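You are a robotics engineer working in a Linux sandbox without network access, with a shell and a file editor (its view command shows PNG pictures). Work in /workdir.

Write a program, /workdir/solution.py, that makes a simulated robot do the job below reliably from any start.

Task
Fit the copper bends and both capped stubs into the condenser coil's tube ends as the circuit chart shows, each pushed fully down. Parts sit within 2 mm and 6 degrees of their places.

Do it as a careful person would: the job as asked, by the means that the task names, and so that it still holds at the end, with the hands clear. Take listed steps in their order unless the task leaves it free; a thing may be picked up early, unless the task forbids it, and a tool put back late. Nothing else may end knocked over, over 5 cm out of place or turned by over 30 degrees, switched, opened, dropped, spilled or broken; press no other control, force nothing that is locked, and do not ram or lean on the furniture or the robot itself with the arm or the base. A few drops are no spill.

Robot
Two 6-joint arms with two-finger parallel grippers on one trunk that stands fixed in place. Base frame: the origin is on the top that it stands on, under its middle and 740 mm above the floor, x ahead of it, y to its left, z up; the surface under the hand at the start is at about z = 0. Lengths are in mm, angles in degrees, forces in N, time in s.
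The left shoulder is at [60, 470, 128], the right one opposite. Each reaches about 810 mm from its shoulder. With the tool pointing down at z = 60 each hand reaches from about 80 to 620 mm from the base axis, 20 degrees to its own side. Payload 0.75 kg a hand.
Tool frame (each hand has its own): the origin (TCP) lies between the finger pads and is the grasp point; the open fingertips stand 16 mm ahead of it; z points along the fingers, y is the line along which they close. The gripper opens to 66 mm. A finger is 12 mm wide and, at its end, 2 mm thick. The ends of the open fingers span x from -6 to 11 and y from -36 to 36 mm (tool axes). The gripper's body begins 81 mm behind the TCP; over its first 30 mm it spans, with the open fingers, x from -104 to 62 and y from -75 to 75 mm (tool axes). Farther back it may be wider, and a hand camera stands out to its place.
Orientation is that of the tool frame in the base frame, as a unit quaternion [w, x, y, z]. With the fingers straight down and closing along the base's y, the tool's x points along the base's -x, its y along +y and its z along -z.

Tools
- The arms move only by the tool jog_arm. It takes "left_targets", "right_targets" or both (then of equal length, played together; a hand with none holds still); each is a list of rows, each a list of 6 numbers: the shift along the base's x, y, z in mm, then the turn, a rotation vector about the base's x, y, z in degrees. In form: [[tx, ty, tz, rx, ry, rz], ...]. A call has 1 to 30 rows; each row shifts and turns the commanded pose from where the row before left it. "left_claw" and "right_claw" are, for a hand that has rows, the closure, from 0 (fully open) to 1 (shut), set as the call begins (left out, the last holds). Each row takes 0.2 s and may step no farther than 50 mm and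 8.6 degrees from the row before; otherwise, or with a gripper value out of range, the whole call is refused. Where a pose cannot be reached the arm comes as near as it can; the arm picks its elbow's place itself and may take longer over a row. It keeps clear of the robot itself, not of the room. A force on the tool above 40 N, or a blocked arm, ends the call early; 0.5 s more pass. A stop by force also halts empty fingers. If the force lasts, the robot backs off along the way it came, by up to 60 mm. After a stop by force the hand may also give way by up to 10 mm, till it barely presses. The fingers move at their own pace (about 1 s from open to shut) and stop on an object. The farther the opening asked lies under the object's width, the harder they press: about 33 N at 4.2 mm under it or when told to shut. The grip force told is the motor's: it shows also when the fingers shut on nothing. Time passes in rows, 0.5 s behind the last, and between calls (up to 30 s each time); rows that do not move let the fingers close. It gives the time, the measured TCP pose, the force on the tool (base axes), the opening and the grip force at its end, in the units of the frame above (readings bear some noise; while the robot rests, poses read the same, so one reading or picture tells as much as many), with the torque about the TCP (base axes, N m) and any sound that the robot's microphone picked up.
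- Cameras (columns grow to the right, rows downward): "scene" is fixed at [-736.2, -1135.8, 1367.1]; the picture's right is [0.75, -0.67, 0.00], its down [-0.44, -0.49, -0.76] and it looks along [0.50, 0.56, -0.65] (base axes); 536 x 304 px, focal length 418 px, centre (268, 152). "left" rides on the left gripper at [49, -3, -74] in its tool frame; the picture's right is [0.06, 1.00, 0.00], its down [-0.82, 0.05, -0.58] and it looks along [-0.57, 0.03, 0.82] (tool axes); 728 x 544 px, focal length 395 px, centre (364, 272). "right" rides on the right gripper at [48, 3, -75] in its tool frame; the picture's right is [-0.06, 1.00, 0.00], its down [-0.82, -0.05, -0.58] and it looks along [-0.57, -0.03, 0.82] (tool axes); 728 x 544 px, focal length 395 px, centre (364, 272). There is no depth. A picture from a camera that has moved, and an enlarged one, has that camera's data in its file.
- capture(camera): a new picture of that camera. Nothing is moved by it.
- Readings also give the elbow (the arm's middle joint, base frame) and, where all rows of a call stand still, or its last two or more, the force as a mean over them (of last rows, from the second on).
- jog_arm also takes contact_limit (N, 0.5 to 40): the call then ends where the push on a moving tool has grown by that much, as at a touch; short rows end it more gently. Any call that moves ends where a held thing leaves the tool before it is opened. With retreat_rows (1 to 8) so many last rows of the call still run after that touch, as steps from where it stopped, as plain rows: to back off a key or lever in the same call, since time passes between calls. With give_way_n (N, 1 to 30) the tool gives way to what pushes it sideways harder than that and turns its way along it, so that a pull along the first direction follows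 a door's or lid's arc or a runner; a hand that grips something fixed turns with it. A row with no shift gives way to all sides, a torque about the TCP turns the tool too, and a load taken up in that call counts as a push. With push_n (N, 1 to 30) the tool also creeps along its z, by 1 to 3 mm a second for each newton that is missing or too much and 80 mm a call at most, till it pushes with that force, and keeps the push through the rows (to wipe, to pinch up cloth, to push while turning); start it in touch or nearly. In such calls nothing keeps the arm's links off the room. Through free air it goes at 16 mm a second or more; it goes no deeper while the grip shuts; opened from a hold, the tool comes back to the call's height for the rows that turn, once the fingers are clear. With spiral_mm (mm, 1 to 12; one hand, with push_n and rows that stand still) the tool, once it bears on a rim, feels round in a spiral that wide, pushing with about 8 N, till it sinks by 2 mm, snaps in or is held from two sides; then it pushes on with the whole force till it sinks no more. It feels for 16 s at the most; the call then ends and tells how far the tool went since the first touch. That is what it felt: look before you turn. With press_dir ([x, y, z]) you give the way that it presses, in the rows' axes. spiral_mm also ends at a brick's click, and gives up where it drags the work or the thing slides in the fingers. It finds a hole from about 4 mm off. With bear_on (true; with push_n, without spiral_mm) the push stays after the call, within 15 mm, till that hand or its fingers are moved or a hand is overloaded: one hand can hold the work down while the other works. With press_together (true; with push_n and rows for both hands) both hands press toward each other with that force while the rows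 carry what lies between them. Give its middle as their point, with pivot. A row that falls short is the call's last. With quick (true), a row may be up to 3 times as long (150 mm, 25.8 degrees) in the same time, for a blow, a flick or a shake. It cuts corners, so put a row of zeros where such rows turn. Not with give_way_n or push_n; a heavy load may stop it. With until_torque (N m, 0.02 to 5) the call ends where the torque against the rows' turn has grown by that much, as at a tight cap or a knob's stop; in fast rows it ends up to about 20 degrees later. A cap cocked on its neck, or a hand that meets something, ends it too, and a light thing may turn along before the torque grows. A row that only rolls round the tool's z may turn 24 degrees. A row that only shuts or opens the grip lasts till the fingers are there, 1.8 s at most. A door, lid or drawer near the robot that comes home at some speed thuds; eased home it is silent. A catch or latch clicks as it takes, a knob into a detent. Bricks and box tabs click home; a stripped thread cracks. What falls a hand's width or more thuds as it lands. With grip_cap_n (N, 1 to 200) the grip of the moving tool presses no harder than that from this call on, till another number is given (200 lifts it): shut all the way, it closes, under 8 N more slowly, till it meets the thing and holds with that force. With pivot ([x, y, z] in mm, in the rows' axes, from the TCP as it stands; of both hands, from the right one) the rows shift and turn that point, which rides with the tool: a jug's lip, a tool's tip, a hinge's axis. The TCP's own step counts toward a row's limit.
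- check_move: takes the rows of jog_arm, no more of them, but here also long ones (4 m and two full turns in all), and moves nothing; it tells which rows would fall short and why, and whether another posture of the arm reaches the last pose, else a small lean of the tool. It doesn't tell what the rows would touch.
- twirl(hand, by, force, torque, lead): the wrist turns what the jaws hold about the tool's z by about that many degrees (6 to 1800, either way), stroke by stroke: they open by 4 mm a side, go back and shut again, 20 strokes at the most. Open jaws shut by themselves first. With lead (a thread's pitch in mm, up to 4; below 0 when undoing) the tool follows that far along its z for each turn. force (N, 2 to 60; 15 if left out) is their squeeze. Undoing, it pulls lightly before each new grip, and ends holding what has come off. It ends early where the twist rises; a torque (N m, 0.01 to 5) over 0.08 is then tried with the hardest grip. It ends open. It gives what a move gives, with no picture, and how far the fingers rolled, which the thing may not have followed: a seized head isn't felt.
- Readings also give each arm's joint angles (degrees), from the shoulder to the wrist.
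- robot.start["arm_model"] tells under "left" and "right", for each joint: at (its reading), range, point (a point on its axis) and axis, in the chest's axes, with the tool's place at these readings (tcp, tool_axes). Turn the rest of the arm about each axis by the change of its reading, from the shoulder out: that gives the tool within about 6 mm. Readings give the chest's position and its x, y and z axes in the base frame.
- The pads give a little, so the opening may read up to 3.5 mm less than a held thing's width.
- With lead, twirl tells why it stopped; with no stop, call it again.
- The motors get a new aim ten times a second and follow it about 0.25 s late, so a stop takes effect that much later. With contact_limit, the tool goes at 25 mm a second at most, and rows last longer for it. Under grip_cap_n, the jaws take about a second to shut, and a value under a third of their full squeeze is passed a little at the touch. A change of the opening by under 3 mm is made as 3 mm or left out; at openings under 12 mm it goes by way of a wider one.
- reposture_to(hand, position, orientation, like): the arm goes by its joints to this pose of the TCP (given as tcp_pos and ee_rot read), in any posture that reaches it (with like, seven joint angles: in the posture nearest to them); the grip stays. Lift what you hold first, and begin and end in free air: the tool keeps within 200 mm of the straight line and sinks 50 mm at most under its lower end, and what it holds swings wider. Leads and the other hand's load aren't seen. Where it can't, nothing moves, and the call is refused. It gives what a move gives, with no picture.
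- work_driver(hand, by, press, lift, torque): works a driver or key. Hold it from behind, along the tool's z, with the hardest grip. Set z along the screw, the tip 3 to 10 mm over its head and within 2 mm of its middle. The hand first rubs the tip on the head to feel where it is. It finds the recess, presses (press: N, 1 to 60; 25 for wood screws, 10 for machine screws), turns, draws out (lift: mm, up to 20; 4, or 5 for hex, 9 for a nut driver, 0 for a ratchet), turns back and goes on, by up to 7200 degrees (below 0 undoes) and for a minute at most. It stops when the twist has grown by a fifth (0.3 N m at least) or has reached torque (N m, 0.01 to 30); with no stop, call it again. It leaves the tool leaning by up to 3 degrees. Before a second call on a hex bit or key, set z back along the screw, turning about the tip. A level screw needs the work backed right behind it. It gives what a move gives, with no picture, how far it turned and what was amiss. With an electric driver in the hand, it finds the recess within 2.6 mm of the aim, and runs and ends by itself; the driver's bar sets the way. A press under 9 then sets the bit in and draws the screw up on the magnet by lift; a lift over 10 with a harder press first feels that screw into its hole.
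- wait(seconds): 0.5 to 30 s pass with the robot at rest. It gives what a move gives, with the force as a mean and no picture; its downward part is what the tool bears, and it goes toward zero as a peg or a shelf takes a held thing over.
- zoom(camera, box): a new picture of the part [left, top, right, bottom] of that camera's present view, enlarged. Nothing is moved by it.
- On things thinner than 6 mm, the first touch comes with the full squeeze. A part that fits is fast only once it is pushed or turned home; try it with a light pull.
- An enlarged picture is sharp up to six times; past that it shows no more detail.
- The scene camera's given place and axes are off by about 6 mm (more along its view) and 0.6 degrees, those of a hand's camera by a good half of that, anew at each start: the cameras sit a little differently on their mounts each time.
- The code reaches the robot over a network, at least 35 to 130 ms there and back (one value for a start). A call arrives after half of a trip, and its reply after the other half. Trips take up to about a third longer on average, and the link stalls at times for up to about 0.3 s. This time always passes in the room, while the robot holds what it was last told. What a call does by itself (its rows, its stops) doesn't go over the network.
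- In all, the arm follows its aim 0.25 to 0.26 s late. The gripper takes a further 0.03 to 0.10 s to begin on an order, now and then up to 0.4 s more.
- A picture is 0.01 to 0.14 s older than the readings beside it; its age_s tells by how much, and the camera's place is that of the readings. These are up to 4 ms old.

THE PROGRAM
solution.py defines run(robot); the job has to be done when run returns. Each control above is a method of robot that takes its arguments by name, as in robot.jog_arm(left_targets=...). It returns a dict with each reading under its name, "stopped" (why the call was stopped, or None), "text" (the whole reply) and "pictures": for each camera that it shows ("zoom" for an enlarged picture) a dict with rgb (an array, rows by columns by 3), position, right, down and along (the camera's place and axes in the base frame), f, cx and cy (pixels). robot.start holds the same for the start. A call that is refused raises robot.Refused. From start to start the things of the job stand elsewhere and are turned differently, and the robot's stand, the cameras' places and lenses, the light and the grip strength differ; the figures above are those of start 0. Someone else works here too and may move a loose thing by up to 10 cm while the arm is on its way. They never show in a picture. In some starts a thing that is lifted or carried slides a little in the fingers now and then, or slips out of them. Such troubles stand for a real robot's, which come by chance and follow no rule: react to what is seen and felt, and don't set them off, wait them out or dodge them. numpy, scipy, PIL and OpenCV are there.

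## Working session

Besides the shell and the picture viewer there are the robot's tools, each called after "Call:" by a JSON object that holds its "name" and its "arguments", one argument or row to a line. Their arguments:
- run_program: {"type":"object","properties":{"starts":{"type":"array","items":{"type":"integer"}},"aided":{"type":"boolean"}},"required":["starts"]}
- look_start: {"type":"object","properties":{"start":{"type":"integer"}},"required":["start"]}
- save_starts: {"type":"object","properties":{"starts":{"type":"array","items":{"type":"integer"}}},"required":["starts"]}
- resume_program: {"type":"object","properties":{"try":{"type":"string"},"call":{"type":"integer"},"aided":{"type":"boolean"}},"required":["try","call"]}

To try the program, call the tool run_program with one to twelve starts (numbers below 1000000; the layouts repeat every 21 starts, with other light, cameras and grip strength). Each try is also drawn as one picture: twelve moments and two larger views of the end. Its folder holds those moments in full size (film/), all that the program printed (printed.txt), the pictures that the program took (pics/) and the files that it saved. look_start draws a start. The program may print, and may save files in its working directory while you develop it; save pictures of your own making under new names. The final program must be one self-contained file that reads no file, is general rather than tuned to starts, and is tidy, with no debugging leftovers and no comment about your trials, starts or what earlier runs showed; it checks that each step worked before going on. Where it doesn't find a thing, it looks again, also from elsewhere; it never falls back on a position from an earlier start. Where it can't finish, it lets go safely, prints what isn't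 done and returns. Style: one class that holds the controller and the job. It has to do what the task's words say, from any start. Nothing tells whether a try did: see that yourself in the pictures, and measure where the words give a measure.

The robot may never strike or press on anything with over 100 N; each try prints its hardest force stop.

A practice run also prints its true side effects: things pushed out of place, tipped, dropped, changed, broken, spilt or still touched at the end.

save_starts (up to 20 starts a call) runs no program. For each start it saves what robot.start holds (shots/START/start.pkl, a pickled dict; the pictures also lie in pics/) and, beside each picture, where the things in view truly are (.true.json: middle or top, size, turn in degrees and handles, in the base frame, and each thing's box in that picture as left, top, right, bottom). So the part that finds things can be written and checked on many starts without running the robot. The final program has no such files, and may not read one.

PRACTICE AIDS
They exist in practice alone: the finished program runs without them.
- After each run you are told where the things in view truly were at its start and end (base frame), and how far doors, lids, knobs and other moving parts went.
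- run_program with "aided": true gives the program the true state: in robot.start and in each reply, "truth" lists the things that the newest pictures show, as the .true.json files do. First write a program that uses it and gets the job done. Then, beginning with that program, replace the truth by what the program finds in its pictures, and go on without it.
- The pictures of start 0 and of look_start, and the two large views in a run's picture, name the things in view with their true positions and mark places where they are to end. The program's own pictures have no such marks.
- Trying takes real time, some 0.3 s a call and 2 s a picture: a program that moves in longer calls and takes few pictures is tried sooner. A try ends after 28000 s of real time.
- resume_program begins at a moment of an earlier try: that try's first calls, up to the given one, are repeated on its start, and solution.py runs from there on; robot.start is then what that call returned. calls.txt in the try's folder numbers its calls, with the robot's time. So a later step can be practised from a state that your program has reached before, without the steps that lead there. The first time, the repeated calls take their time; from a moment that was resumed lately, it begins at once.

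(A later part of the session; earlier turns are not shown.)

Call:
{"name": "run_program", "arguments": {
  "starts": [300,301,302,303,304,305,306,307,308,309,310]
}}

```text
start 300: the program ran to its end; ended at 1035 s after 629 calls; force stops 0; side effects: none; picture: runs/029_start300/film.png
truly, at the start (base frame, mm): short copper bend middle [194.0, 404.0, 22.0], turned -135.0 degrees; short copper bend middle [11.0, 223.0, 22.0], turned 122.0 degrees; short copper bend middle [174.0, 54.0, 6.0], turned -90.0 degrees; short copper bend middle [209.0, 57.0, 22.0], turned -95.0 degrees; short copper bend middle [92.0, -160.0, 27.0], turned -34.0 degrees; short copper bend middle [133.0, -338.0, 22.0], turned -32.0 degrees; short copper bend middle [226.0, -281.0, 22.0], turned -69.0 degrees; short copper bend middle [131.0, -88.0, 32.0], turned -105.0 degrees; tall copper crossover middle [164.0, -208.0, 43.0], turned -90.0 degrees; blue outlet stub middle [116.0, 310.0, 42.0], turned -90.0 degrees; red inlet stub middle [116.0, -210.0, 42.0], turned -90.0 degrees; leaflet middle [472.0, 511.0, 133.0], turned -71.0 degrees; circuit chart middle [478.0, -405.0, 133.0], turned -106.0 degrees
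truly, at the end (base frame, mm): short copper bend middle [280.0, 203.0, 147.0], turned -150.0 degrees; short copper bend middle [296.0, 155.0, 147.0], turned -90.0 degrees; short copper bend middle [280.0, 88.0, 147.0], turned -150.0 degrees; short copper bend middle [263.0, 136.0, 147.0], turned 90.0 degrees; short copper bend middle [297.0, -36.0, 147.0], turned -90.0 degrees; short copper bend middle [280.0, -102.0, 147.0], turned 30.0 degrees; short copper bend middle [264.0, -55.0, 147.0], turned 90.0 degrees; short copper bend middle [280.0, 31.0, 147.0], turned -30.0 degrees; tall copper crossover middle [280.0, 31.0, 158.0], turned -120.0 degrees; blue outlet stub middle [263.0, 231.0, 157.0], turned 151.0 degrees; red inlet stub middle [296.0, -131.0, 157.0], turned 121.0 degrees; circuit chart middle [478.0, -405.0, 133.0], turned -106.0 degrees; leaflet middle [472.0, 511.0, 133.0], turned -71.0 degrees

start 301: the program ran to its end; ended at 868 s after 517 calls; force stops 0; side effects: none; picture: runs/029_start301/film.png
truly, at the start (base frame, mm): short copper bend middle [81.0, 275.0, 22.0], turned -163.0 degrees; short copper bend middle [215.0, -31.0, 22.0], turned -161.0 degrees; short copper bend middle [29.0, -96.0, 22.0], turned -96.0 degrees; short copper bend middle [146.0, 118.0, 32.0], turned 72.0 degrees; short copper bend middle [211.0, -82.0, 6.0], turned 132.0 degrees; short copper bend middle [210.0, 64.0, 22.0], turned -153.0 degrees; short copper bend middle [90.0, -4.0, 22.0], turned -78.0 degrees; tall copper crossover middle [164.0, -308.0, 43.0], turned -90.0 degrees; blue outlet stub middle [116.0, 210.0, 42.0], turned -90.0 degrees; red inlet stub middle [116.0, -310.0, 42.0], turned -90.0 degrees;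 leaflet middle [485.0, 443.0, 133.0], turned -74.0 degrees; circuit chart middle [469.0, -506.0, 133.0], turned -108.0 degrees
truly, at the end (base frame, mm): short copper bend middle [280.0, 103.0, 147.0], turned 30.0 degrees; short copper bend middle [296.0, -136.0, 147.0], turned -90.0 degrees; short copper bend middle [263.0, -155.0, 147.0], turned -90.0 degrees; short copper bend middle [296.0, 55.0, 147.0], turned 90.0 degrees; short copper bend middle [264.0, 35.0, 147.0], turned 90.0 degrees; short copper bend middle [280.0, -202.0, 147.0], turned -150.0 degrees; short copper bend middle [280.0, -12.0, 147.0], turned -150.0 degrees; short copper bend middle [280.0, -69.0, 147.0], turned 150.0 degrees; tall copper crossover middle [280.0, -69.0, 158.0], turned -120.0 degrees; blue outlet stub middle [263.0, 131.0, 157.0], turned 151.0 degrees; red inlet stub middle [296.0, -231.0, 157.0], turned 0.0 degrees; circuit chart middle [469.0, -506.0, 133.0], turned -108.0 degrees; leaflet middle [485.0, 443.0, 133.0], turned -74.0 degrees

start 302: the program ran to its end; ended at 999 s after 588 calls; force stops 0; side effects: none; picture: runs/029_start302/film.png
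truly, at the start (base frame, mm): short copper bend middle [11.0, 278.0, 22.0], turned 62.0 degrees; short copper bend middle [65.0, 136.0, 6.0], turned -99.0 degrees; short copper bend middle [163.0, 191.0, 32.0], turned -143.0 degrees; short copper bend middle [246.0, -401.0, 22.0], turned -131.0 degrees; short copper bend middle [87.0, -219.0, 27.0], turned 17.0 degrees; short copper bend middle [157.0, -2.0, 10.0], turned 18.0 degrees; tall copper crossover middle [164.0, -258.0, 43.0], turned -90.0 degrees; blue outlet stub middle [116.0, 260.0, 42.0], turned -90.0 degrees; red inlet stub middle [116.0, -260.0, 42.0], turned -90.0 degrees; leaflet middle [477.0, 476.0, 133.0], turned -73.0 degrees; circuit chart middle [478.0, -455.0, 133.0], turned -106.0 degrees
truly, at the end (base frame, mm): short copper bend middle [280.0, 153.0, 147.0], turned -150.0 degrees; short copper bend middle [263.0, 86.0, 147.0], turned 90.0 degrees; short copper bend middle [297.0, 105.0, 147.0], turned 90.0 degrees; short copper bend middle [280.0, 38.0, 147.0], turned 30.0 degrees; short copper bend middle [280.0, -153.0, 147.0], turned -150.0 degrees; short copper bend middle [264.0, -105.0, 147.0], turned 90.0 degrees; short copper bend middle [296.0, -86.0, 147.0], turned -90.0 degrees; short copper bend middle [280.0, -19.0, 147.0], turned 150.0 degrees; tall copper crossover middle [280.0, -19.0, 158.0], turned -120.0 degrees; blue outlet stub middle [263.0, 181.0, 157.0], turned -75.0 degrees; red inlet stub middle [296.0, -181.0, 157.0], turned 31.0 degrees; circuit chart middle [478.0, -455.0, 133.0], turned -106.0 degrees; leaflet middle [477.0, 476.0, 133.0], turned -73.0 degrees

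start 303: the program ran to its end; ended at 832 s after 504 calls; force stops 0; side effects: none; picture: runs/029_start303/film.png
truly, at the start (base frame, mm): short copper bend middle [217.0, 176.0, 22.0], turned -41.0 degrees; short copper bend middle [231.0, 320.0, 22.0], turned 76.0 degrees; short copper bend middle [127.0, 181.0, 32.0], turned 154.0 degrees; short copper bend middle [131.0, 363.0, 22.0], turned 16.0 degrees; short copper bend middle [14.0, -256.0, 22.0], turned 14.0 degrees; short copper bend middle [212.0, 11.0, 22.0], turned -133.0 degrees; short copper bend middle [261.0, -372.0, 22.0], turned 41.0 degrees; short copper bend middle [-7.0, 97.0, 22.0], turned 108.0 degrees; blue outlet stub middle [116.0, 260.0, 42.0], turned -90.0 degrees; red inlet stub middle [116.0, -260.0, 42.0], turned -90.0 degrees; leaflet middle [472.0, 460.0, 133.0], turned -72.0 degrees; circuit chart middle [478.0, -455.0, 133.0], turned -106.0 degrees
truly, at the end (base frame, mm): short copper bend middle [280.0, 38.0, 147.0], turned -150.0 degrees; short copper bend middle [296.0, 105.0, 147.0], turned 90.0 degrees; short copper bend middle [263.0, 86.0, 147.0], turned -90.0 degrees; short copper bend middle [280.0, 153.0, 147.0], turned 30.0 degrees; short copper bend middle [264.0, -105.0, 147.0], turned -90.0 degrees; short copper bend middle [297.0, -86.0, 147.0], turned -90.0 degrees; short copper bend middle [280.0, -152.0, 147.0], turned 30.0 degrees; short copper bend middle [280.0, -19.0, 147.0], turned 150.0 degrees; tall copper crossover middle [280.0, -19.0, 158.0], turned -120.0 degrees; blue outlet stub middle [263.0, 181.0, 157.0], turned 61.0 degrees; red inlet stub middle [296.0, -181.0, 157.0], turned 0.0 degrees; leaflet middle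 [472.0, 460.0, 133.0], turned -72.0 degrees; circuit chart middle [478.0, -455.0, 133.0], turned -106.0 degrees
No short bend was taken up; looking again.
No short bend was taken up; looking again.

start 304: the program ran to its end; ended at 794 s after 488 calls; force stops 0; side effects: none; picture: runs/029_start304/film.png
truly, at the start (base frame, mm): short copper bend middle [191.0, -120.0, 27.0], turned 137.0 degrees; short copper bend middle [164.0, 47.0, 25.0], turned 127.0 degrees; short copper bend middle [219.0, 81.0, 22.0], turned 140.0 degrees; short copper bend middle [136.0, 262.0, 32.0], turned 150.0 degrees; short copper bend middle [163.0, -55.0, 32.0], turned 6.0 degrees; short copper bend middle [223.0, -285.0, 22.0], turned -167.0 degrees; short copper bend middle [27.0, -111.0, 22.0], turned -139.0 degrees; tall copper crossover middle [164.0, -208.0, 43.0], turned -90.0 degrees; blue outlet stub middle [116.0, 310.0, 42.0], turned -90.0 degrees; red inlet stub middle [116.0, -210.0, 42.0], turned -90.0 degrees; circuit chart middle [476.0, -403.0, 133.0], turned -106.0 degrees
truly, at the end (base frame, mm): short copper bend middle [296.0, -36.0, 147.0], turned -90.0 degrees; short copper bend middle [280.0, 203.0, 147.0], turned -150.0 degrees; short copper bend middle [280.0, 88.0, 147.0], turned -150.0 degrees; short copper bend middle [264.0, 136.0, 147.0], turned 90.0 degrees; short copper bend middle [296.0, 155.0, 147.0], turned 90.0 degrees; short copper bend middle [280.0, 31.0, 147.0], turned -30.0 degrees; short copper bend middle [280.0, -103.0, 147.0], turned -150.0 degrees; short copper bend middle [264.0, -55.0, 147.0], turned -90.0 degrees; tall copper crossover middle [280.0, 31.0, 158.0], turned -120.0 degrees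; blue outlet stub middle [263.0, 231.0, 157.0], turned 60.0 degrees; red inlet stub middle [296.0, -131.0, 157.0], turned 120.0 degrees; circuit chart middle [476.0, -403.0, 133.0], turned -106.0 degrees; leaflet middle [464.0, 535.0, 133.0], turned -71.0 degrees

start 305: the program ran to its end; ended at 909 s after 530 calls; force stops 0; side effects: none; picture: runs/029_start305/film.png
truly, at the start (base frame, mm): short copper bend middle [229.0, -87.0, 22.0], turned 105.0 degrees; short copper bend middle [219.0, -293.0, 22.0], turned 101.0 degrees; short copper bend middle [182.0, 180.0, 32.0], turned 77.0 degrees; short copper bend middle [-47.0, -100.0, 22.0], turned 64.0 degrees; short copper bend middle [190.0, 33.0, 27.0], turned -68.0 degrees; short copper bend middle [21.0, -262.0, 22.0], turned -159.0 degrees; tall copper crossover middle [164.0, -258.0, 43.0], turned -90.0 degrees; red inlet stub middle [116.0, -260.0, 42.0], turned -90.0 degrees; leaflet middle [481.0, 455.0, 133.0], turned -74.0 degrees; circuit chart middle [484.0, -493.0, 133.0], turned -105.0 degrees
truly, at the end (base frame, mm): short copper bend middle [263.0, 86.0, 147.0], turned 90.0 degrees; short copper bend middle [280.0, -19.0, 147.0], turned -30.0 degrees; short copper bend middle [280.0, -153.0, 147.0], turned 30.0 degrees; short copper bend middle [296.0, 105.0, 147.0], turned -90.0 degrees; short copper bend middle [280.0, 152.0, 147.0], turned -150.0 degrees; short copper bend middle [296.0, -85.0, 147.0], turned 90.0 degrees; short copper bend middle [280.0, 38.0, 147.0], turned -150.0 degrees; short copper bend middle [263.0, -105.0, 147.0], turned 90.0 degrees; tall copper crossover middle [280.0, -19.0, 158.0], turned -120.0 degrees; blue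 outlet stub middle [263.0, 181.0, 157.0], turned -76.0 degrees; red inlet stub middle [296.0, -181.0, 157.0], turned 29.0 degrees; circuit chart middle [484.0, -493.0, 133.0], turned -105.0 degrees; leaflet middle [481.0, 455.0, 133.0], turned -74.0 degrees

start 306: the program ran to its end; ended at 968 s after 593 calls; force stops 0; side effects: none; picture: runs/029_start306/film.png
truly, at the start (base frame, mm): short copper bend middle [116.0, 184.0, 32.0], turned 18.0 degrees; short copper bend middle [269.0, 357.0, 6.0], turned -67.0 degrees; short copper bend middle [15.0, 129.0, 22.0], turned 60.0 degrees; short copper bend middle [-25.0, 257.0, 22.0], turned -14.0 degrees; short copper bend middle [251.0, -255.0, 22.0], turned 126.0 degrees; short copper bend middle [142.0, 59.0, 27.0], turned 140.0 degrees; short copper bend middle [97.0, 268.0, 27.0], turned -14.0 degrees; short copper bend middle [217.0, 145.0, 22.0], turned -42.0 degrees; tall copper crossover middle [164.0, -208.0, 43.0], turned -90.0 degrees; blue outlet stub middle [116.0, 310.0, 42.0], turned -90.0 degrees; red inlet stub middle [116.0, -210.0, 42.0], turned -90.0 degrees; circuit chart middle [461.0, -417.0, 133.0], turned -109.0 degrees; leaflet middle [482.0, 504.0, 133.0], turned -73.0 degrees
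truly, at the end (base frame, mm): short copper bend middle [280.0, 88.0, 147.0], turned -150.0 degrees; short copper bend middle [280.0, 203.0, 147.0], turned -150.0 degrees; short copper bend middle [296.0, -36.0, 147.0], turned 90.0 degrees; short copper bend middle [263.0, 136.0, 147.0], turned 90.0 degrees; short copper bend middle [280.0, -103.0, 147.0], turned 30.0 degrees; short copper bend middle [264.0, -55.0, 147.0], turned 90.0 degrees; short copper bend middle [297.0, 155.0, 147.0], turned 90.0 degrees; short copper bend middle [280.0, 31.0, 147.0], turned -31.0 degrees; tall copper crossover middle [280.0, 31.0, 158.0], turned -120.0 degrees; blue outlet stub middle [263.0, 231.0, 157.0], turned -75.0 degrees; red inlet stub middle [296.0, -131.0, 157.0], turned -104.0 degrees; circuit chart middle [461.0, -417.0, 133.0], turned -109.0 degrees; leaflet middle [482.0, 504.0, 133.0], turned -73.0 degrees
The short bend slipped out of the fingers; looking for it.
The crossover slipped out of the fingers; looking for it.

start 307: the program ran to its end; ended at 815 s after 498 calls; force stops 0; side effects: none; picture: runs/029_start307/film.png
truly, at the start (base frame, mm): short copper bend middle [209.0, -67.0, 22.0], turned -92.0 degrees; short copper bend middle [194.0, -136.0, 27.0], turned 43.0 degrees; short copper bend middle [271.0, 367.0, 22.0], turned -135.0 degrees; short copper bend middle [36.0, 272.0, 22.0], turned 92.0 degrees; short copper bend middle [197.0, 204.0, 27.0], turned -161.0 degrees; short copper bend middle [-43.0, -82.0, 22.0], turned -117.0 degrees; short copper bend middle [182.0, 15.0, 22.0], turned -3.0 degrees; short copper bend middle [207.0, 68.0, 22.0], turned -153.0 degrees; tall copper crossover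 middle [164.0, -258.0, 43.0], turned -90.0 degrees; blue outlet stub middle [116.0, 260.0, 42.0], turned -90.0 degrees; red inlet stub middle [116.0, -260.0, 42.0], turned -90.0 degrees; circuit chart middle [468.0, -480.0, 133.0], turned -111.0 degrees
truly, at the end (base frame, mm): short copper bend middle [297.0, -86.0, 147.0], turned 90.0 degrees; short copper bend middle [280.0, -153.0, 147.0], turned 30.0 degrees; short copper bend middle [280.0, 153.0, 147.0], turned -150.0 degrees; short copper bend middle [297.0, 105.0, 147.0], turned -90.0 degrees; short copper bend middle [263.0, 85.0, 147.0], turned 90.0 degrees; short copper bend middle [263.0, -105.0, 147.0], turned -90.0 degrees; short copper bend middle [280.0, -19.0, 147.0], turned -30.0 degrees; short copper bend middle [280.0, 38.0, 147.0], turned -150.0 degrees; tall copper crossover middle [280.0, -19.0, 158.0], turned -120.0 degrees; blue outlet stub middle [263.0, 181.0, 157.0], turned 150.0 degrees; red inlet stub middle [296.0, -181.0, 157.0], turned 119.0 degrees; circuit chart middle [468.0, -480.0, 133.0], turned -111.0 degrees; leaflet middle [478.0, 455.0, 133.0], turned -74.0 degrees

start 308: the program ran to its end; ended at 768 s after 478 calls; force stops 0; side effects: none; picture: runs/029_start308/film.png
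truly, at the start (base frame, mm): short copper bend middle [229.0, -105.0, 22.0], turned -74.0 degrees; short copper bend middle [174.0, 243.0, 32.0], turned 136.0 degrees; short copper bend middle [127.0, 11.0, 25.0], turned -39.0 degrees; short copper bend middle [-30.0, 110.0, 22.0], turned 156.0 degrees; short copper bend middle [151.0, -344.0, 22.0], turned 99.0 degrees; short copper bend middle [234.0, -319.0, 22.0], turned 110.0 degrees; short copper bend middle [31.0, 244.0, 22.0], turned -137.0 degrees; tall copper crossover middle [164.0, -258.0, 43.0], turned -90.0 degrees; blue outlet stub middle [116.0, 260.0, 42.0], turned -90.0 degrees; red inlet stub middle [116.0, -260.0, 42.0], turned -90.0 degrees; leaflet middle [478.0, 455.0, 133.0], turned -74.0 degrees; circuit chart middle [477.0, -478.0, 133.0], turned -107.0 degrees
truly, at the end (base frame, mm): short copper bend middle [280.0, -19.0, 147.0], turned -30.0 degrees; short copper bend middle [296.0, 105.0, 147.0], turned -90.0 degrees; short copper bend middle [280.0, 38.0, 147.0], turned 30.0 degrees; short copper bend middle [264.0, 86.0, 147.0], turned -90.0 degrees; short copper bend middle [280.0, -152.0, 147.0], turned -150.0 degrees; short copper bend middle [263.0, -105.0, 147.0], turned -90.0 degrees; short copper bend middle [280.0, 153.0, 147.0], turned 30.0 degrees; short copper bend middle [296.0, -86.0, 147.0], turned 90.0 degrees; tall copper crossover middle [280.0, -19.0, 158.0], turned -120.0 degrees; blue outlet stub middle [263.0, 181.0, 157.0], turned 149.0 degrees; red inlet stub middle [296.0, -181.0, 157.0], turned 109.0 degrees; circuit chart middle [477.0, -478.0, 133.0], turned -107.0 degrees; leaflet middle [478.0, 455.0, 133.0], turned -74.0 degrees

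start 309: the program ran to its end; ended at 799 s after 479 calls; force stops 0; side effects: none; picture: runs/029_start309/film.png
truly, at the start (base frame, mm): short copper bend middle [35.0, -161.0, 22.0], turned 67.0 degrees; short copper bend middle [132.0, 143.0, 32.0], turned 87.0 degrees; short copper bend middle [219.0, -7.0, 22.0], turned -44.0 degrees; short copper bend middle [211.0, 56.0, 22.0], turned 142.0 degrees; short copper bend middle [116.0, -104.0, 32.0], turned -90.0 degrees; short copper bend middle [28.0, 191.0, 22.0], turned 116.0 degrees; tall copper crossover middle [164.0, -208.0, 43.0], turned -90.0 degrees; red inlet stub middle [116.0, -210.0, 42.0], turned -90.0 degrees; circuit chart middle [473.0, -437.0, 133.0], turned -110.0 degrees
truly, at the end (base frame, mm): short copper bend middle [280.0, -102.0, 147.0], turned 30.0 degrees; short copper bend middle [280.0, 202.0, 147.0], turned 30.0 degrees; short copper bend middle [264.0, 136.0, 147.0], turned -90.0 degrees; short copper bend middle [280.0, 31.0, 147.0], turned -30.0 degrees; short copper bend middle [280.0, 88.0, 147.0], turned -150.0 degrees; short copper bend middle [296.0, -35.0, 147.0], turned -90.0 degrees; short copper bend middle [297.0, 155.0, 147.0], turned -90.0 degrees; short copper bend middle [263.0, -55.0, 147.0], turned -90.0 degrees; tall copper crossover middle [280.0, 31.0, 158.0], turned -120.0 degrees; blue outlet stub middle [263.0, 231.0, 157.0], turned 60.0 degrees; red inlet stub middle [297.0, -131.0, 157.0], turned 29.0 degrees; circuit chart middle [473.0, -437.0, 133.0], turned -110.0 degrees; leaflet middle [480.0, 516.0, 133.0], turned -73.0 degrees

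start 310: the program ran to its end; ended at 828 s after 511 calls; force stops 0; side effects: none; picture: runs/029_start310/film.png
truly, at the start (base frame, mm): short copper bend middle [129.0, -236.0, 32.0], turned -108.0 degrees; short copper bend middle [118.0, -160.0, 32.0], turned -139.0 degrees; short copper bend middle [-34.0, 102.0, 22.0], turned 55.0 degrees; short copper bend middle [28.0, 154.0, 22.0], turned 73.0 degrees; short copper bend middle [198.0, -421.0, 22.0], turned 70.0 degrees; short copper bend middle [183.0, -64.0, 6.0], turned 158.0 degrees; short copper bend middle [1.0, -242.0, 22.0], turned 32.0 degrees; tall copper crossover middle [164.0, -308.0, 43.0], turned -90.0 degrees; leaflet middle [476.0, 416.0, 133.0], turned -71.0 degrees; circuit chart middle [478.0, -505.0, 133.0], turned -106.0 degrees
truly, at the end (base frame, mm): short copper bend middle [296.0, -136.0, 147.0], turned 90.0 degrees; short copper bend middle [280.0, -69.0, 147.0], turned 150.0 degrees; short copper bend middle [264.0, 35.0, 147.0], turned -90.0 degrees; short copper bend middle [296.0, 55.0, 147.0], turned 90.0 degrees; short copper bend middle [280.0, 103.0, 147.0], turned -150.0 degrees; short copper bend middle [280.0, -203.0, 147.0], turned -150.0 degrees; short copper bend middle [280.0, -12.0, 147.0], turned 30.0 degrees; short copper bend middle [263.0, -155.0, 147.0], turned -90.0 degrees; tall copper crossover middle [280.0, -69.0, 158.0], turned -120.0 degrees; blue outlet stub middle [263.0, 131.0, 157.0], turned 60.0 degrees; red inlet stub middle [296.0, -231.0, 157.0], turned 0.0 degrees; leaflet middle [476.0, 416.0, 133.0], turned -71.0 degrees; circuit chart middle [478.0, -505.0, 133.0], turned -106.0 degrees
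```

```bash
cd /workdir; python3 - <<'E'
import ast,builtins,re,symtable
src=open('solution.py').read(); tree=ast.parse(src)
loads={n.id for n in ast.walk(tree) if isinstance(n,ast.Name) and isinstance(n.ctx,ast.Load)}
attrs={n.attr for n in ast.walk(tree) if isinstance(n,ast.Attribute) and isinstance(n.ctx,ast.Load)}
top=symtable.symtable(src,'s','exec'); defined={s.get_name() for s in top.get_symbols() if s.is_assigned() or s.is_imported() or s.is_namespace()}
print('unused top',sorted(defined-loads-{'run'}))
cls=[n for n in tree.body if isinstance(n,ast.ClassDef)]; print('classes',[c.name for c in cls])
meths={f.name for f in cls[0].body if isinstance(f,ast.FunctionDef)}
print('unused methods',sorted(meths-attrs-{'__init__'}))
sets={n.attr for n in ast.walk(tree) if isinstance(n,ast.Attribute) and isinstance(n.ctx,ast.Store) and isinstance(n.value,ast.Name) and n.value.id=='self'}
gets={n.attr for n in ast.walk(tree) if isinstance(n,ast.Attribute) and isinstance(n.ctx,ast.Load) and isinstance(n.value,ast.Name) and n.value.id=='self'}
print('undefined self',gets-sets-meths,'unused self',sets-gets)
def walk(t):
    for s in t.get_symbols():
        if s.is_global() and s.is_referenced() and s.get_name() not in defined and not hasattr(builtins,s.get_name()): print('undefined',t.get_name(),s.get_name())
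    for c in t.get_children(): walk(c)
walk(top)
for f in ast.walk(tree):
    if isinstance(f,ast.FunctionDef):
        st={n.id for n in ast.walk(f) if isinstance(n,ast.Name) and isinstance(n.ctx,ast.Store)}|{a.arg for a in f.args.args}
        ld={n.id for n in ast.walk(f) if isinstance(n,ast.Name) and isinstance(n.ctx,ast.Load)}
        if st-ld-{'_','self'}: print('unused local',f.name,st-ld-{'_','self'})
E
```

```text
unused top []
classes ['CoilFitter']
unused methods []
undefined self set() unused self set()
unused local detect {'count'}
```

View /workdir/runs/029_start306/film.png

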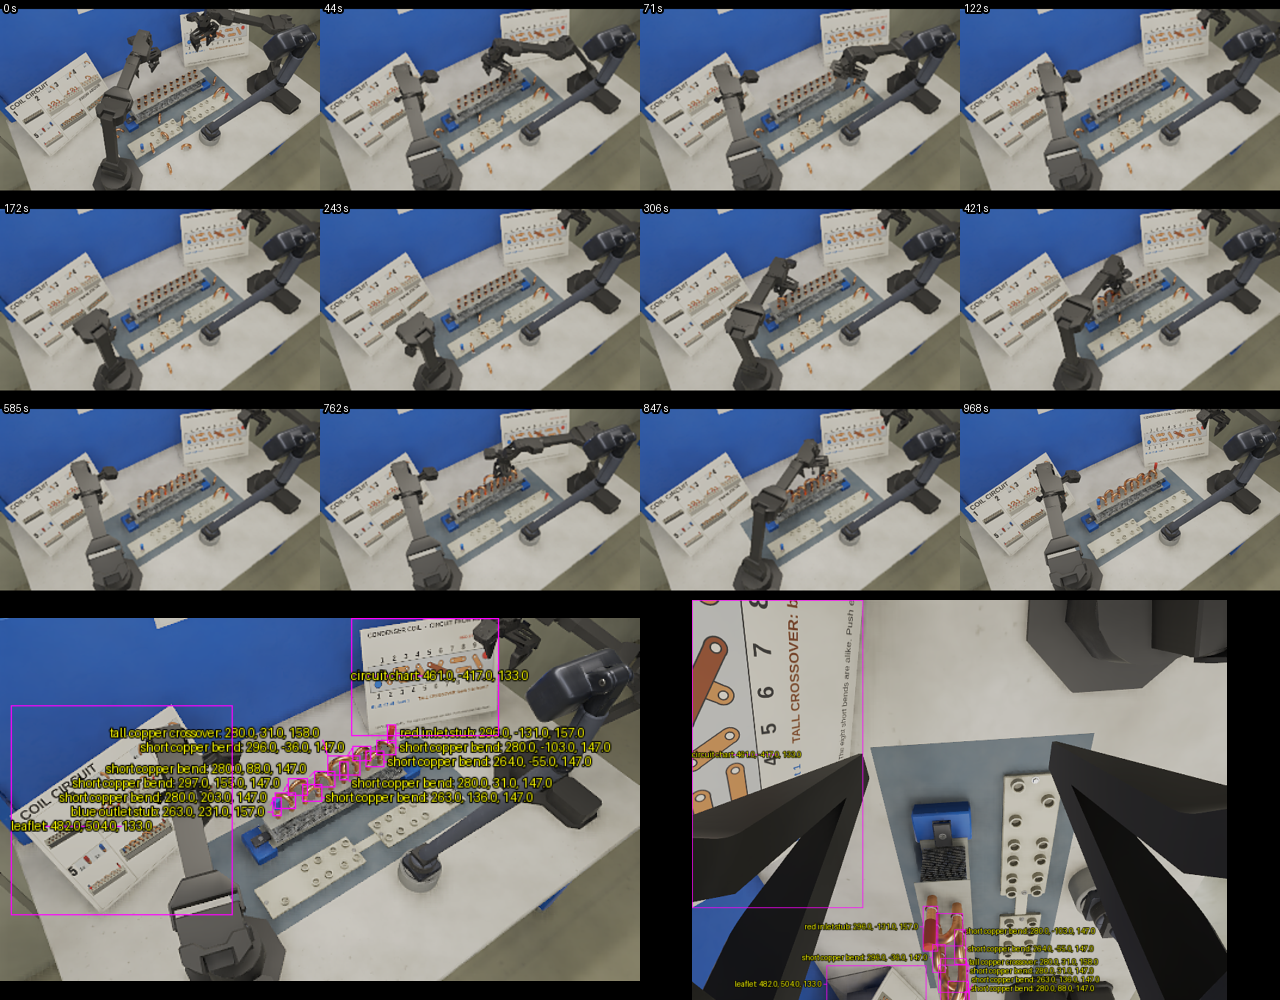

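Call:
{"name": "run_program", "arguments": {
  "starts": [311,312,313,314,315,316,317,318,319,320]
}}

```text
start 311: the program ran to its end; ended at 928 s after 538 calls; force stops 0; side effects: none; picture: runs/030_start311/film.png
truly, at the start (base frame, mm): short copper bend middle [216.0, 222.0, 22.0], turned -27.0 degrees; short copper bend middle [212.0, 122.0, 22.0], turned -99.0 degrees; short copper bend middle [62.0, 180.0, 22.0], turned 115.0 degrees; short copper bend middle [22.0, 330.0, 22.0], turned 70.0 degrees; short copper bend middle [74.0, -287.0, 22.0], turned -95.0 degrees; short copper bend middle [163.0, 99.0, 32.0], turned -70.0 degrees; short copper bend middle [211.0, 302.0, 6.0], turned 88.0 degrees; short copper bend middle [176.0, -291.0, 22.0], turned -117.0 degrees; tall copper crossover middle [164.0, -208.0, 43.0], turned -90.0 degrees; blue outlet stub middle [116.0, 310.0, 42.0], turned -90.0 degrees; red inlet stub middle [116.0, -210.0, 42.0], turned -90.0 degrees; circuit chart middle [478.0, -405.0, 133.0], turned -106.0 degrees
truly, at the end (base frame, mm): short copper bend middle [263.0, 136.0, 147.0], turned 90.0 degrees; short copper bend middle [280.0, 31.0, 147.0], turned 150.0 degrees; short copper bend middle [280.0, 88.0, 147.0], turned -150.0 degrees; short copper bend middle [280.0, 203.0, 147.0], turned -150.0 degrees; short copper bend middle [263.0, -55.0, 147.0], turned -90.0 degrees; short copper bend middle [296.0, -35.0, 147.0], turned -90.0 degrees; short copper bend middle [297.0, 155.0, 147.0], turned -90.0 degrees; short copper bend middle [280.0, -102.0, 147.0], turned -150.0 degrees; tall copper crossover middle [280.0, 31.0, 158.0], turned -120.0 degrees; blue outlet stub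 middle [263.0, 231.0, 157.0], turned 109.0 degrees; red inlet stub middle [296.0, -131.0, 157.0], turned 30.0 degrees; circuit chart middle [478.0, -405.0, 133.0], turned -106.0 degrees; leaflet middle [472.0, 540.0, 133.0], turned -70.0 degrees

start 312: the program ran to its end; ended at 978 s after 565 calls; force stops 0; side effects: none; picture: runs/030_start312/film.png
truly, at the start (base frame, mm): short copper bend middle [44.0, 331.0, 22.0], turned -61.0 degrees; short copper bend middle [159.0, 299.0, 32.0], turned 105.0 degrees; short copper bend middle [217.0, 117.0, 6.0], turned 113.0 degrees; short copper bend middle [228.0, -33.0, 22.0], turned -96.0 degrees; short copper bend middle [71.0, 205.0, 27.0], turned -4.0 degrees; short copper bend middle [132.0, -135.0, 32.0], turned -91.0 degrees; short copper bend middle [244.0, -286.0, 22.0], turned 68.0 degrees; short copper bend middle [92.0, 47.0, 22.0], turned 140.0 degrees; tall copper crossover middle [164.0, -208.0, 43.0], turned -90.0 degrees; blue outlet stub middle [116.0, 310.0, 42.0], turned -90.0 degrees; red inlet stub middle [116.0, -210.0, 42.0], turned -90.0 degrees; circuit chart middle [474.0, -452.0, 133.0], turned -106.0 degrees
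truly, at the end (base frame, mm): short copper bend middle [280.0, 203.0, 147.0], turned -150.0 degrees; short copper bend middle [296.0, 155.0, 147.0], turned 90.0 degrees; short copper bend middle [280.0, 88.0, 147.0], turned -150.0 degrees; short copper bend middle [296.0, -36.0, 147.0], turned 90.0 degrees; short copper bend middle [264.0, 135.0, 147.0], turned 90.0 degrees; short copper bend middle [263.0, -55.0, 147.0], turned -90.0 degrees; short copper bend middle [280.0, -102.0, 147.0], turned 30.0 degrees; short copper bend middle [280.0, 31.0, 147.0], turned -30.0 degrees; tall copper crossover middle [280.0, 31.0, 158.0], turned -120.0 degrees; blue outlet stub middle [263.0, 231.0, 157.0], turned 149.0 degrees; red inlet stub middle [296.0, -131.0, 157.0], turned 120.0 degrees; circuit chart middle [474.0, -452.0, 133.0], turned -106.0 degrees; leaflet middle [478.0, 505.0, 133.0], turned -74.0 degrees

start 313: the program ran to its end; ended at 783 s after 491 calls; force stops 0; side effects: none; picture: runs/030_start313/film.png
truly, at the start (base frame, mm): short copper bend middle [32.0, 234.0, 22.0], turned 92.0 degrees; short copper bend middle [182.0, 409.0, 22.0], turned 6.0 degrees; short copper bend middle [145.0, -7.0, 32.0], turned -46.0 degrees; short copper bend middle [210.0, 68.0, 22.0], turned 101.0 degrees; short copper bend middle [60.0, -230.0, 22.0], turned 43.0 degrees; short copper bend middle [136.0, 101.0, 32.0], turned 83.0 degrees; short copper bend middle [161.0, -333.0, 22.0], turned 155.0 degrees; short copper bend middle [190.0, -119.0, 27.0], turned -42.0 degrees; tall copper crossover middle [164.0, -208.0, 43.0], turned -90.0 degrees; blue outlet stub middle [116.0, 310.0, 42.0], turned -90.0 degrees; red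 inlet stub middle [116.0, -210.0, 42.0], turned -90.0 degrees; leaflet middle [478.0, 505.0, 133.0], turned -74.0 degrees; circuit chart middle [478.0, -405.0, 133.0], turned -106.0 degrees
truly, at the end (base frame, mm): short copper bend middle [297.0, 155.0, 147.0], turned -90.0 degrees; short copper bend middle [280.0, 203.0, 147.0], turned -150.0 degrees; short copper bend middle [280.0, 31.0, 147.0], turned -30.0 degrees; short copper bend middle [280.0, 88.0, 147.0], turned 30.0 degrees; short copper bend middle [263.0, -55.0, 147.0], turned 90.0 degrees; short copper bend middle [263.0, 136.0, 147.0], turned -90.0 degrees; short copper bend middle [280.0, -102.0, 147.0], turned 30.0 degrees; short copper bend middle [297.0, -36.0, 147.0], turned 90.0 degrees; tall copper crossover middle [280.0, 31.0, 158.0], turned -120.0 degrees; blue outlet stub middle [263.0, 231.0, 157.0], turned 15.0 degrees; red inlet stub middle [297.0, -131.0, 157.0], turned 121.0 degrees; circuit chart middle [478.0, -405.0, 133.0], turned -106.0 degrees; leaflet middle [478.0, 505.0, 133.0], turned -74.0 degrees

start 314: the program ran to its end; ended at 962 s after 571 calls; force stops 0; side effects: none; picture: runs/030_start314/film.png
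truly, at the start (base frame, mm): short copper bend middle [53.0, -241.0, 22.0], turned 56.0 degrees; short copper bend middle [78.0, 66.0, 22.0], turned 117.0 degrees; short copper bend middle [161.0, 320.0, 11.0], turned -122.0 degrees; short copper bend middle [112.0, 166.0, 32.0], turned 132.0 degrees; short copper bend middle [38.0, 230.0, 22.0], turned 107.0 degrees; short copper bend middle [225.0, -372.0, 22.0], turned 66.0 degrees; short copper bend middle [207.0, -57.0, 6.0], turned -88.0 degrees; short copper bend middle [225.0, -115.0, 22.0], turned 88.0 degrees; tall copper crossover middle [164.0, -258.0, 43.0], turned -90.0 degrees; blue outlet stub middle [116.0, 260.0, 42.0], turned -90.0 degrees; red inlet stub middle [116.0, -260.0, 42.0], turned -90.0 degrees; circuit chart middle [478.0, -484.0, 133.0], turned -105.0 degrees
truly, at the end (base frame, mm): short copper bend middle [264.0, -105.0, 147.0], turned 90.0 degrees; short copper bend middle [280.0, 38.0, 147.0], turned -150.0 degrees; short copper bend middle [280.0, 152.0, 147.0], turned 30.0 degrees; short copper bend middle [264.0, 86.0, 147.0], turned -90.0 degrees; short copper bend middle [296.0, 105.0, 147.0], turned -90.0 degrees; short copper bend middle [280.0, -152.0, 147.0], turned 30.0 degrees; short copper bend middle [280.0, -19.0, 147.0], turned -30.0 degrees; short copper bend middle [296.0, -86.0, 147.0], turned 90.0 degrees; tall copper crossover middle [280.0, -19.0, 158.0], turned -120.0 degrees; blue outlet stub middle [263.0, 181.0, 157.0], turned 150.0 degrees; red inlet stub middle [296.0, -181.0, 157.0], turned 120.0 degrees; circuit chart middle [478.0, -484.0, 133.0], turned -105.0 degrees; leaflet middle [486.0, 455.0, 133.0], turned -75.0 degrees

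start 315: the program ran to its end; ended at 1075 s after 618 calls; force stops 0; side effects: none; picture: runs/030_start315/film.png
truly, at the start (base frame, mm): short copper bend middle [152.0, 355.0, 22.0], turned 57.0 degrees; short copper bend middle [211.0, 45.0, 22.0], turned -99.0 degrees; short copper bend middle [74.0, 57.0, 6.0], turned 90.0 degrees; short copper bend middle [180.0, 257.0, 27.0], turned 151.0 degrees; short copper bend middle [56.0, -235.0, 22.0], turned -97.0 degrees; short copper bend middle [161.0, -90.0, 32.0], turned 101.0 degrees; short copper bend middle [227.0, -34.0, 22.0], turned 82.0 degrees; short copper bend middle [102.0, -136.0, 32.0], turned 103.0 degrees; tall copper crossover middle [164.0, -258.0, 43.0], turned -90.0 degrees; blue outlet stub middle [116.0, 260.0, 42.0], turned -90.0 degrees; red inlet stub middle [116.0, -260.0, 42.0], turned -90.0 degrees; leaflet middle [459.0, 465.0, 133.0], turned -70.0 degrees; circuit chart middle [470.0, -480.0, 133.0], turned -108.0 degrees
truly, at the end (base frame, mm): short copper bend middle [280.0, 153.0, 147.0], turned -150.0 degrees; short copper bend middle [280.0, 38.0, 147.0], turned 30.0 degrees; short copper bend middle [264.0, 85.0, 147.0], turned 90.0 degrees; short copper bend middle [296.0, 105.0, 147.0], turned 90.0 degrees; short copper bend middle [280.0, -152.0, 147.0], turned -150.0 degrees; short copper bend middle [296.0, -86.0, 147.0], turned 90.0 degrees; short copper bend middle [280.0, -19.0, 147.0], turned 150.0 degrees; short copper bend middle [264.0, -105.0, 147.0], turned 90.0 degrees; tall copper crossover middle [280.0, -19.0, 158.0], turned -120.0 degrees; blue outlet stub middle [263.0, 181.0, 157.0], turned -76.0 degrees; red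 inlet stub middle [296.0, -181.0, 157.0], turned 20.0 degrees; circuit chart middle [470.0, -480.0, 133.0], turned -108.0 degrees; leaflet middle [459.0, 465.0, 133.0], turned -70.0 degrees
No short bend was taken up; looking again.

start 316: the program ran to its end; ended at 989 s after 587 calls; force stops 0; side effects: none; picture: runs/030_start316/film.png
truly, at the start (base frame, mm): short copper bend middle [217.0, 246.0, 22.0], turned 120.0 degrees; short copper bend middle [233.0, 177.0, 22.0], turned 95.0 degrees; short copper bend middle [127.0, 345.0, 6.0], turned -62.0 degrees; short copper bend middle [50.0, 240.0, 22.0], turned -131.0 degrees; short copper bend middle [-1.0, -304.0, 22.0], turned -33.0 degrees; short copper bend middle [215.0, -29.0, 22.0], turned -58.0 degrees; short copper bend middle [139.0, 76.0, 32.0], turned -105.0 degrees; short copper bend middle [213.0, -96.0, 22.0], turned -37.0 degrees; tall copper crossover middle [164.0, -258.0, 43.0], turned -90.0 degrees; blue outlet stub middle [116.0, 260.0, 42.0], turned -90.0 degrees; red inlet stub middle [116.0, -260.0, 42.0], turned -90.0 degrees; circuit chart middle [481.0, -458.0, 133.0], turned -107.0 degrees
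truly, at the end (base frame, mm): short copper bend middle [297.0, 105.0, 147.0], turned 90.0 degrees; short copper bend middle [280.0, 38.0, 147.0], turned 30.0 degrees; short copper bend middle [280.0, 153.0, 147.0], turned 30.0 degrees; short copper bend middle [263.0, 86.0, 147.0], turned -90.0 degrees; short copper bend middle [280.0, -153.0, 147.0], turned -150.0 degrees; short copper bend middle [296.0, -86.0, 147.0], turned 90.0 degrees; short copper bend middle [280.0, -19.0, 147.0], turned -30.0 degrees; short copper bend middle [263.0, -105.0, 147.0], turned -90.0 degrees; tall copper crossover middle [280.0, -19.0, 158.0], turned -120.0 degrees; blue outlet stub middle [263.0, 181.0, 157.0], turned -73.0 degrees; red inlet stub middle [296.0, -181.0, 157.0], turned 116.0 degrees; circuit chart middle [481.0, -458.0, 133.0], turned -107.0 degrees; leaflet middle [478.0, 455.0, 133.0], turned -74.0 degrees
The short bend slipped out of the fingers; looking for it.

start 317: the program ran to its end; ended at 871 s after 516 calls; force stops 0; side effects: none; picture: runs/030_start317/film.png
truly, at the start (base frame, mm): short copper bend middle [216.0, 280.0, 22.0], turned 158.0 degrees; short copper bend middle [23.0, 292.0, 22.0], turned 147.0 degrees; short copper bend middle [209.0, 13.0, 22.0], turned -37.0 degrees; short copper bend middle [216.0, 201.0, 22.0], turned -116.0 degrees; short copper bend middle [126.0, 202.0, 32.0], turned -156.0 degrees; short copper bend middle [-36.0, -111.0, 22.0], turned -6.0 degrees; short copper bend middle [166.0, -388.0, 22.0], turned -40.0 degrees; short copper bend middle [104.0, -52.0, 32.0], turned -109.0 degrees; tall copper crossover middle [164.0, -258.0, 43.0], turned -90.0 degrees; blue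 outlet stub middle [116.0, 260.0, 42.0], turned -90.0 degrees; red inlet stub middle [116.0, -260.0, 42.0], turned -90.0 degrees; leaflet middle [473.0, 472.0, 133.0], turned -70.0 degrees; circuit chart middle [478.0, -455.0, 133.0], turned -106.0 degrees
truly, at the end (base frame, mm): short copper bend middle [296.0, 105.0, 147.0], turned -90.0 degrees; short copper bend middle [280.0, 153.0, 147.0], turned 30.0 degrees; short copper bend middle [280.0, -19.0, 147.0], turned -30.0 degrees; short copper bend middle [280.0, 38.0, 147.0], turned 30.0 degrees; short copper bend middle [264.0, 85.0, 147.0], turned 90.0 degrees; short copper bend middle [263.0, -105.0, 147.0], turned -90.0 degrees; short copper bend middle [280.0, -153.0, 147.0], turned 30.0 degrees; short copper bend middle [297.0, -86.0, 147.0], turned -90.0 degrees; tall copper crossover middle [280.0, -19.0, 158.0], turned -120.0 degrees; blue outlet stub middle [263.0, 181.0, 157.0], turned -76.0 degrees; red inlet stub middle [296.0, -181.0, 157.0], turned 29.0 degrees; circuit chart middle [478.0, -455.0, 133.0], turned -106.0 degrees; leaflet middle [473.0, 472.0, 133.0], turned -70.0 degrees

start 318: the program ran to its end; ended at 882 s after 549 calls; force stops 0; side effects: none; picture: runs/030_start318/film.png
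truly, at the start (base frame, mm): short copper bend middle [248.0, 395.0, 22.0], turned 2.0 degrees; short copper bend middle [207.0, 3.0, 22.0], turned 177.0 degrees; short copper bend middle [219.0, 91.0, 6.0], turned 23.0 degrees; short copper bend middle [63.0, -173.0, 6.0], turned 131.0 degrees; short copper bend middle [215.0, -215.0, 22.0], turned -50.0 degrees; short copper bend middle [60.0, 98.0, 22.0], turned 179.0 degrees; short copper bend middle [213.0, -387.0, 22.0], turned -144.0 degrees; short copper bend middle [188.0, -129.0, 27.0], turned 63.0 degrees; tall copper crossover middle [164.0, -258.0, 43.0], turned -90.0 degrees; blue outlet stub middle [116.0, 260.0, 42.0], turned -90.0 degrees; red inlet stub middle [116.0, -260.0, 42.0], turned -90.0 degrees; leaflet middle [484.0, 451.0, 133.0], turned -76.0 degrees; circuit chart middle [469.0, -467.0, 133.0], turned -111.0 degrees
truly, at the end (base frame, mm): short copper bend middle [280.0, 153.0, 147.0], turned 30.0 degrees; short copper bend middle [280.0, 38.0, 147.0], turned -150.0 degrees; short copper bend middle [264.0, 86.0, 147.0], turned 90.0 degrees; short copper bend middle [296.0, -86.0, 147.0], turned -90.0 degrees; short copper bend middle [263.0, -105.0, 147.0], turned 90.0 degrees; short copper bend middle [296.0, 105.0, 147.0], turned 90.0 degrees; short copper bend middle [280.0, -152.0, 147.0], turned -150.0 degrees; short copper bend middle [280.0, -19.0, 147.0], turned 150.0 degrees; tall copper crossover middle [280.0, -19.0, 158.0], turned -120.0 degrees; blue outlet stub middle [263.0, 181.0, 157.0], turned 149.0 degrees; red inlet stub middle [296.0, -181.0, 157.0], turned 29.0 degrees; circuit chart middle [469.0, -467.0, 133.0], turned -111.0 degrees; leaflet middle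 [484.0, 451.0, 133.0], turned -76.0 degrees
No short bend was taken up; looking again.
No short bend was taken up; looking again.

start 319: the program ran to its end; ended at 890 s after 536 calls; force stops 0; side effects: none; picture: runs/030_start319/film.png
truly, at the start (base frame, mm): short copper bend middle [173.0, 338.0, 32.0], turned 56.0 degrees; short copper bend middle [226.0, -89.0, 22.0], turned -112.0 degrees; short copper bend middle [9.0, -111.0, 22.0], turned -130.0 degrees; short copper bend middle [50.0, 177.0, 22.0], turned 48.0 degrees; short copper bend middle [138.0, -85.0, 32.0], turned 107.0 degrees; short copper bend middle [166.0, 195.0, 32.0], turned -31.0 degrees; short copper bend middle [146.0, 261.0, 32.0], turned -92.0 degrees; short copper bend middle [197.0, 84.0, 6.0], turned 58.0 degrees; tall copper crossover middle [164.0, -208.0, 43.0], turned -90.0 degrees; blue outlet stub middle [116.0, 310.0, 42.0], turned -90.0 degrees; red inlet stub middle [116.0, -210.0, 42.0], turned -90.0 degrees; circuit chart middle [479.0, -445.0, 133.0], turned -107.0 degrees; leaflet middle [478.0, 505.0, 133.0], turned -74.0 degrees
truly, at the end (base frame, mm): short copper bend middle [280.0, 203.0, 147.0], turned 30.0 degrees; short copper bend middle [264.0, -55.0, 147.0], turned -90.0 degrees; short copper bend middle [280.0, -102.0, 147.0], turned -150.0 degrees; short copper bend middle [280.0, 88.0, 147.0], turned -150.0 degrees; short copper bend middle [296.0, -36.0, 147.0], turned 90.0 degrees; short copper bend middle [263.0, 136.0, 147.0], turned 90.0 degrees; short copper bend middle [297.0, 155.0, 147.0], turned 90.0 degrees; short copper bend middle [280.0, 31.0, 147.0], turned -30.0 degrees; tall copper crossover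 middle [280.0, 31.0, 158.0], turned -120.0 degrees; blue outlet stub middle [263.0, 231.0, 157.0], turned 59.0 degrees; red inlet stub middle [297.0, -131.0, 157.0], turned 30.0 degrees; circuit chart middle [479.0, -445.0, 133.0], turned -107.0 degrees; leaflet middle [478.0, 505.0, 133.0], turned -74.0 degrees

start 320: the program ran to its end; ended at 894 s after 530 calls; force stops 0; side effects: none; picture: runs/030_start320/film.png
truly, at the start (base frame, mm): short copper bend middle [194.0, 277.0, 27.0], turned 15.0 degrees; short copper bend middle [-25.0, 303.0, 22.0], turned 105.0 degrees; short copper bend middle [154.0, 353.0, 27.0], turned -109.0 degrees; short copper bend middle [41.0, -94.0, 22.0], turned 177.0 degrees; short copper bend middle [73.0, 245.0, 27.0], turned 179.0 degrees; short copper bend middle [225.0, 171.0, 22.0], turned 121.0 degrees; short copper bend middle [115.0, 201.0, 32.0], turned 30.0 degrees; short copper bend middle [55.0, -247.0, 22.0], turned -111.0 degrees; tall copper crossover middle [164.0, -208.0, 43.0], turned -90.0 degrees; blue outlet stub middle [116.0, 310.0, 42.0], turned -90.0 degrees; red inlet stub middle [116.0, -210.0, 42.0], turned -90.0 degrees; circuit chart middle [478.0, -405.0, 133.0], turned -106.0 degrees; leaflet middle [478.0, 505.0, 133.0], turned -74.0 degrees
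truly, at the end (base frame, mm): short copper bend middle [263.0, 136.0, 147.0], turned 90.0 degrees; short copper bend middle [296.0, 155.0, 147.0], turned 90.0 degrees; short copper bend middle [280.0, 203.0, 147.0], turned 30.0 degrees; short copper bend middle [264.0, -55.0, 147.0], turned 90.0 degrees; short copper bend middle [280.0, 88.0, 147.0], turned 30.0 degrees; short copper bend middle [297.0, -35.0, 147.0], turned -90.0 degrees; short copper bend middle [280.0, 31.0, 147.0], turned 150.0 degrees; short copper bend middle [280.0, -102.0, 147.0], turned -150.0 degrees; tall copper crossover middle [280.0, 31.0, 158.0], turned -120.0 degrees; blue outlet stub middle [263.0, 231.0, 157.0], turned 150.0 degrees; red inlet stub middle [297.0, -131.0, 157.0], turned 30.0 degrees; circuit chart middle [478.0, -405.0, 133.0], turned -106.0 degrees; leaflet middle [478.0, 505.0, 133.0], turned -74.0 degrees
```

```bash
cd /workdir; md5sum solution.py tmp/solution_029.py runs/029_start300/solution.py runs/030_start320/solution.py; cat runs/029_*/printed.txt runs/030_*/printed.txt | sort | uniq -c
```

```text
44085fa4af00a0f178833a6251c6f612  solution.py
44085fa4af00a0f178833a6251c6f612  tmp/solution_029.py
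44085fa4af00a0f178833a6251c6f612  runs/029_start300/solution.py
44085fa4af00a0f178833a6251c6f612  runs/030_start320/solution.py
      5 No short bend was taken up; looking again.
      1 The crossover slipped out of the fingers; looking for it.
      2 The short bend slipped out of the fingers; looking for it.
```

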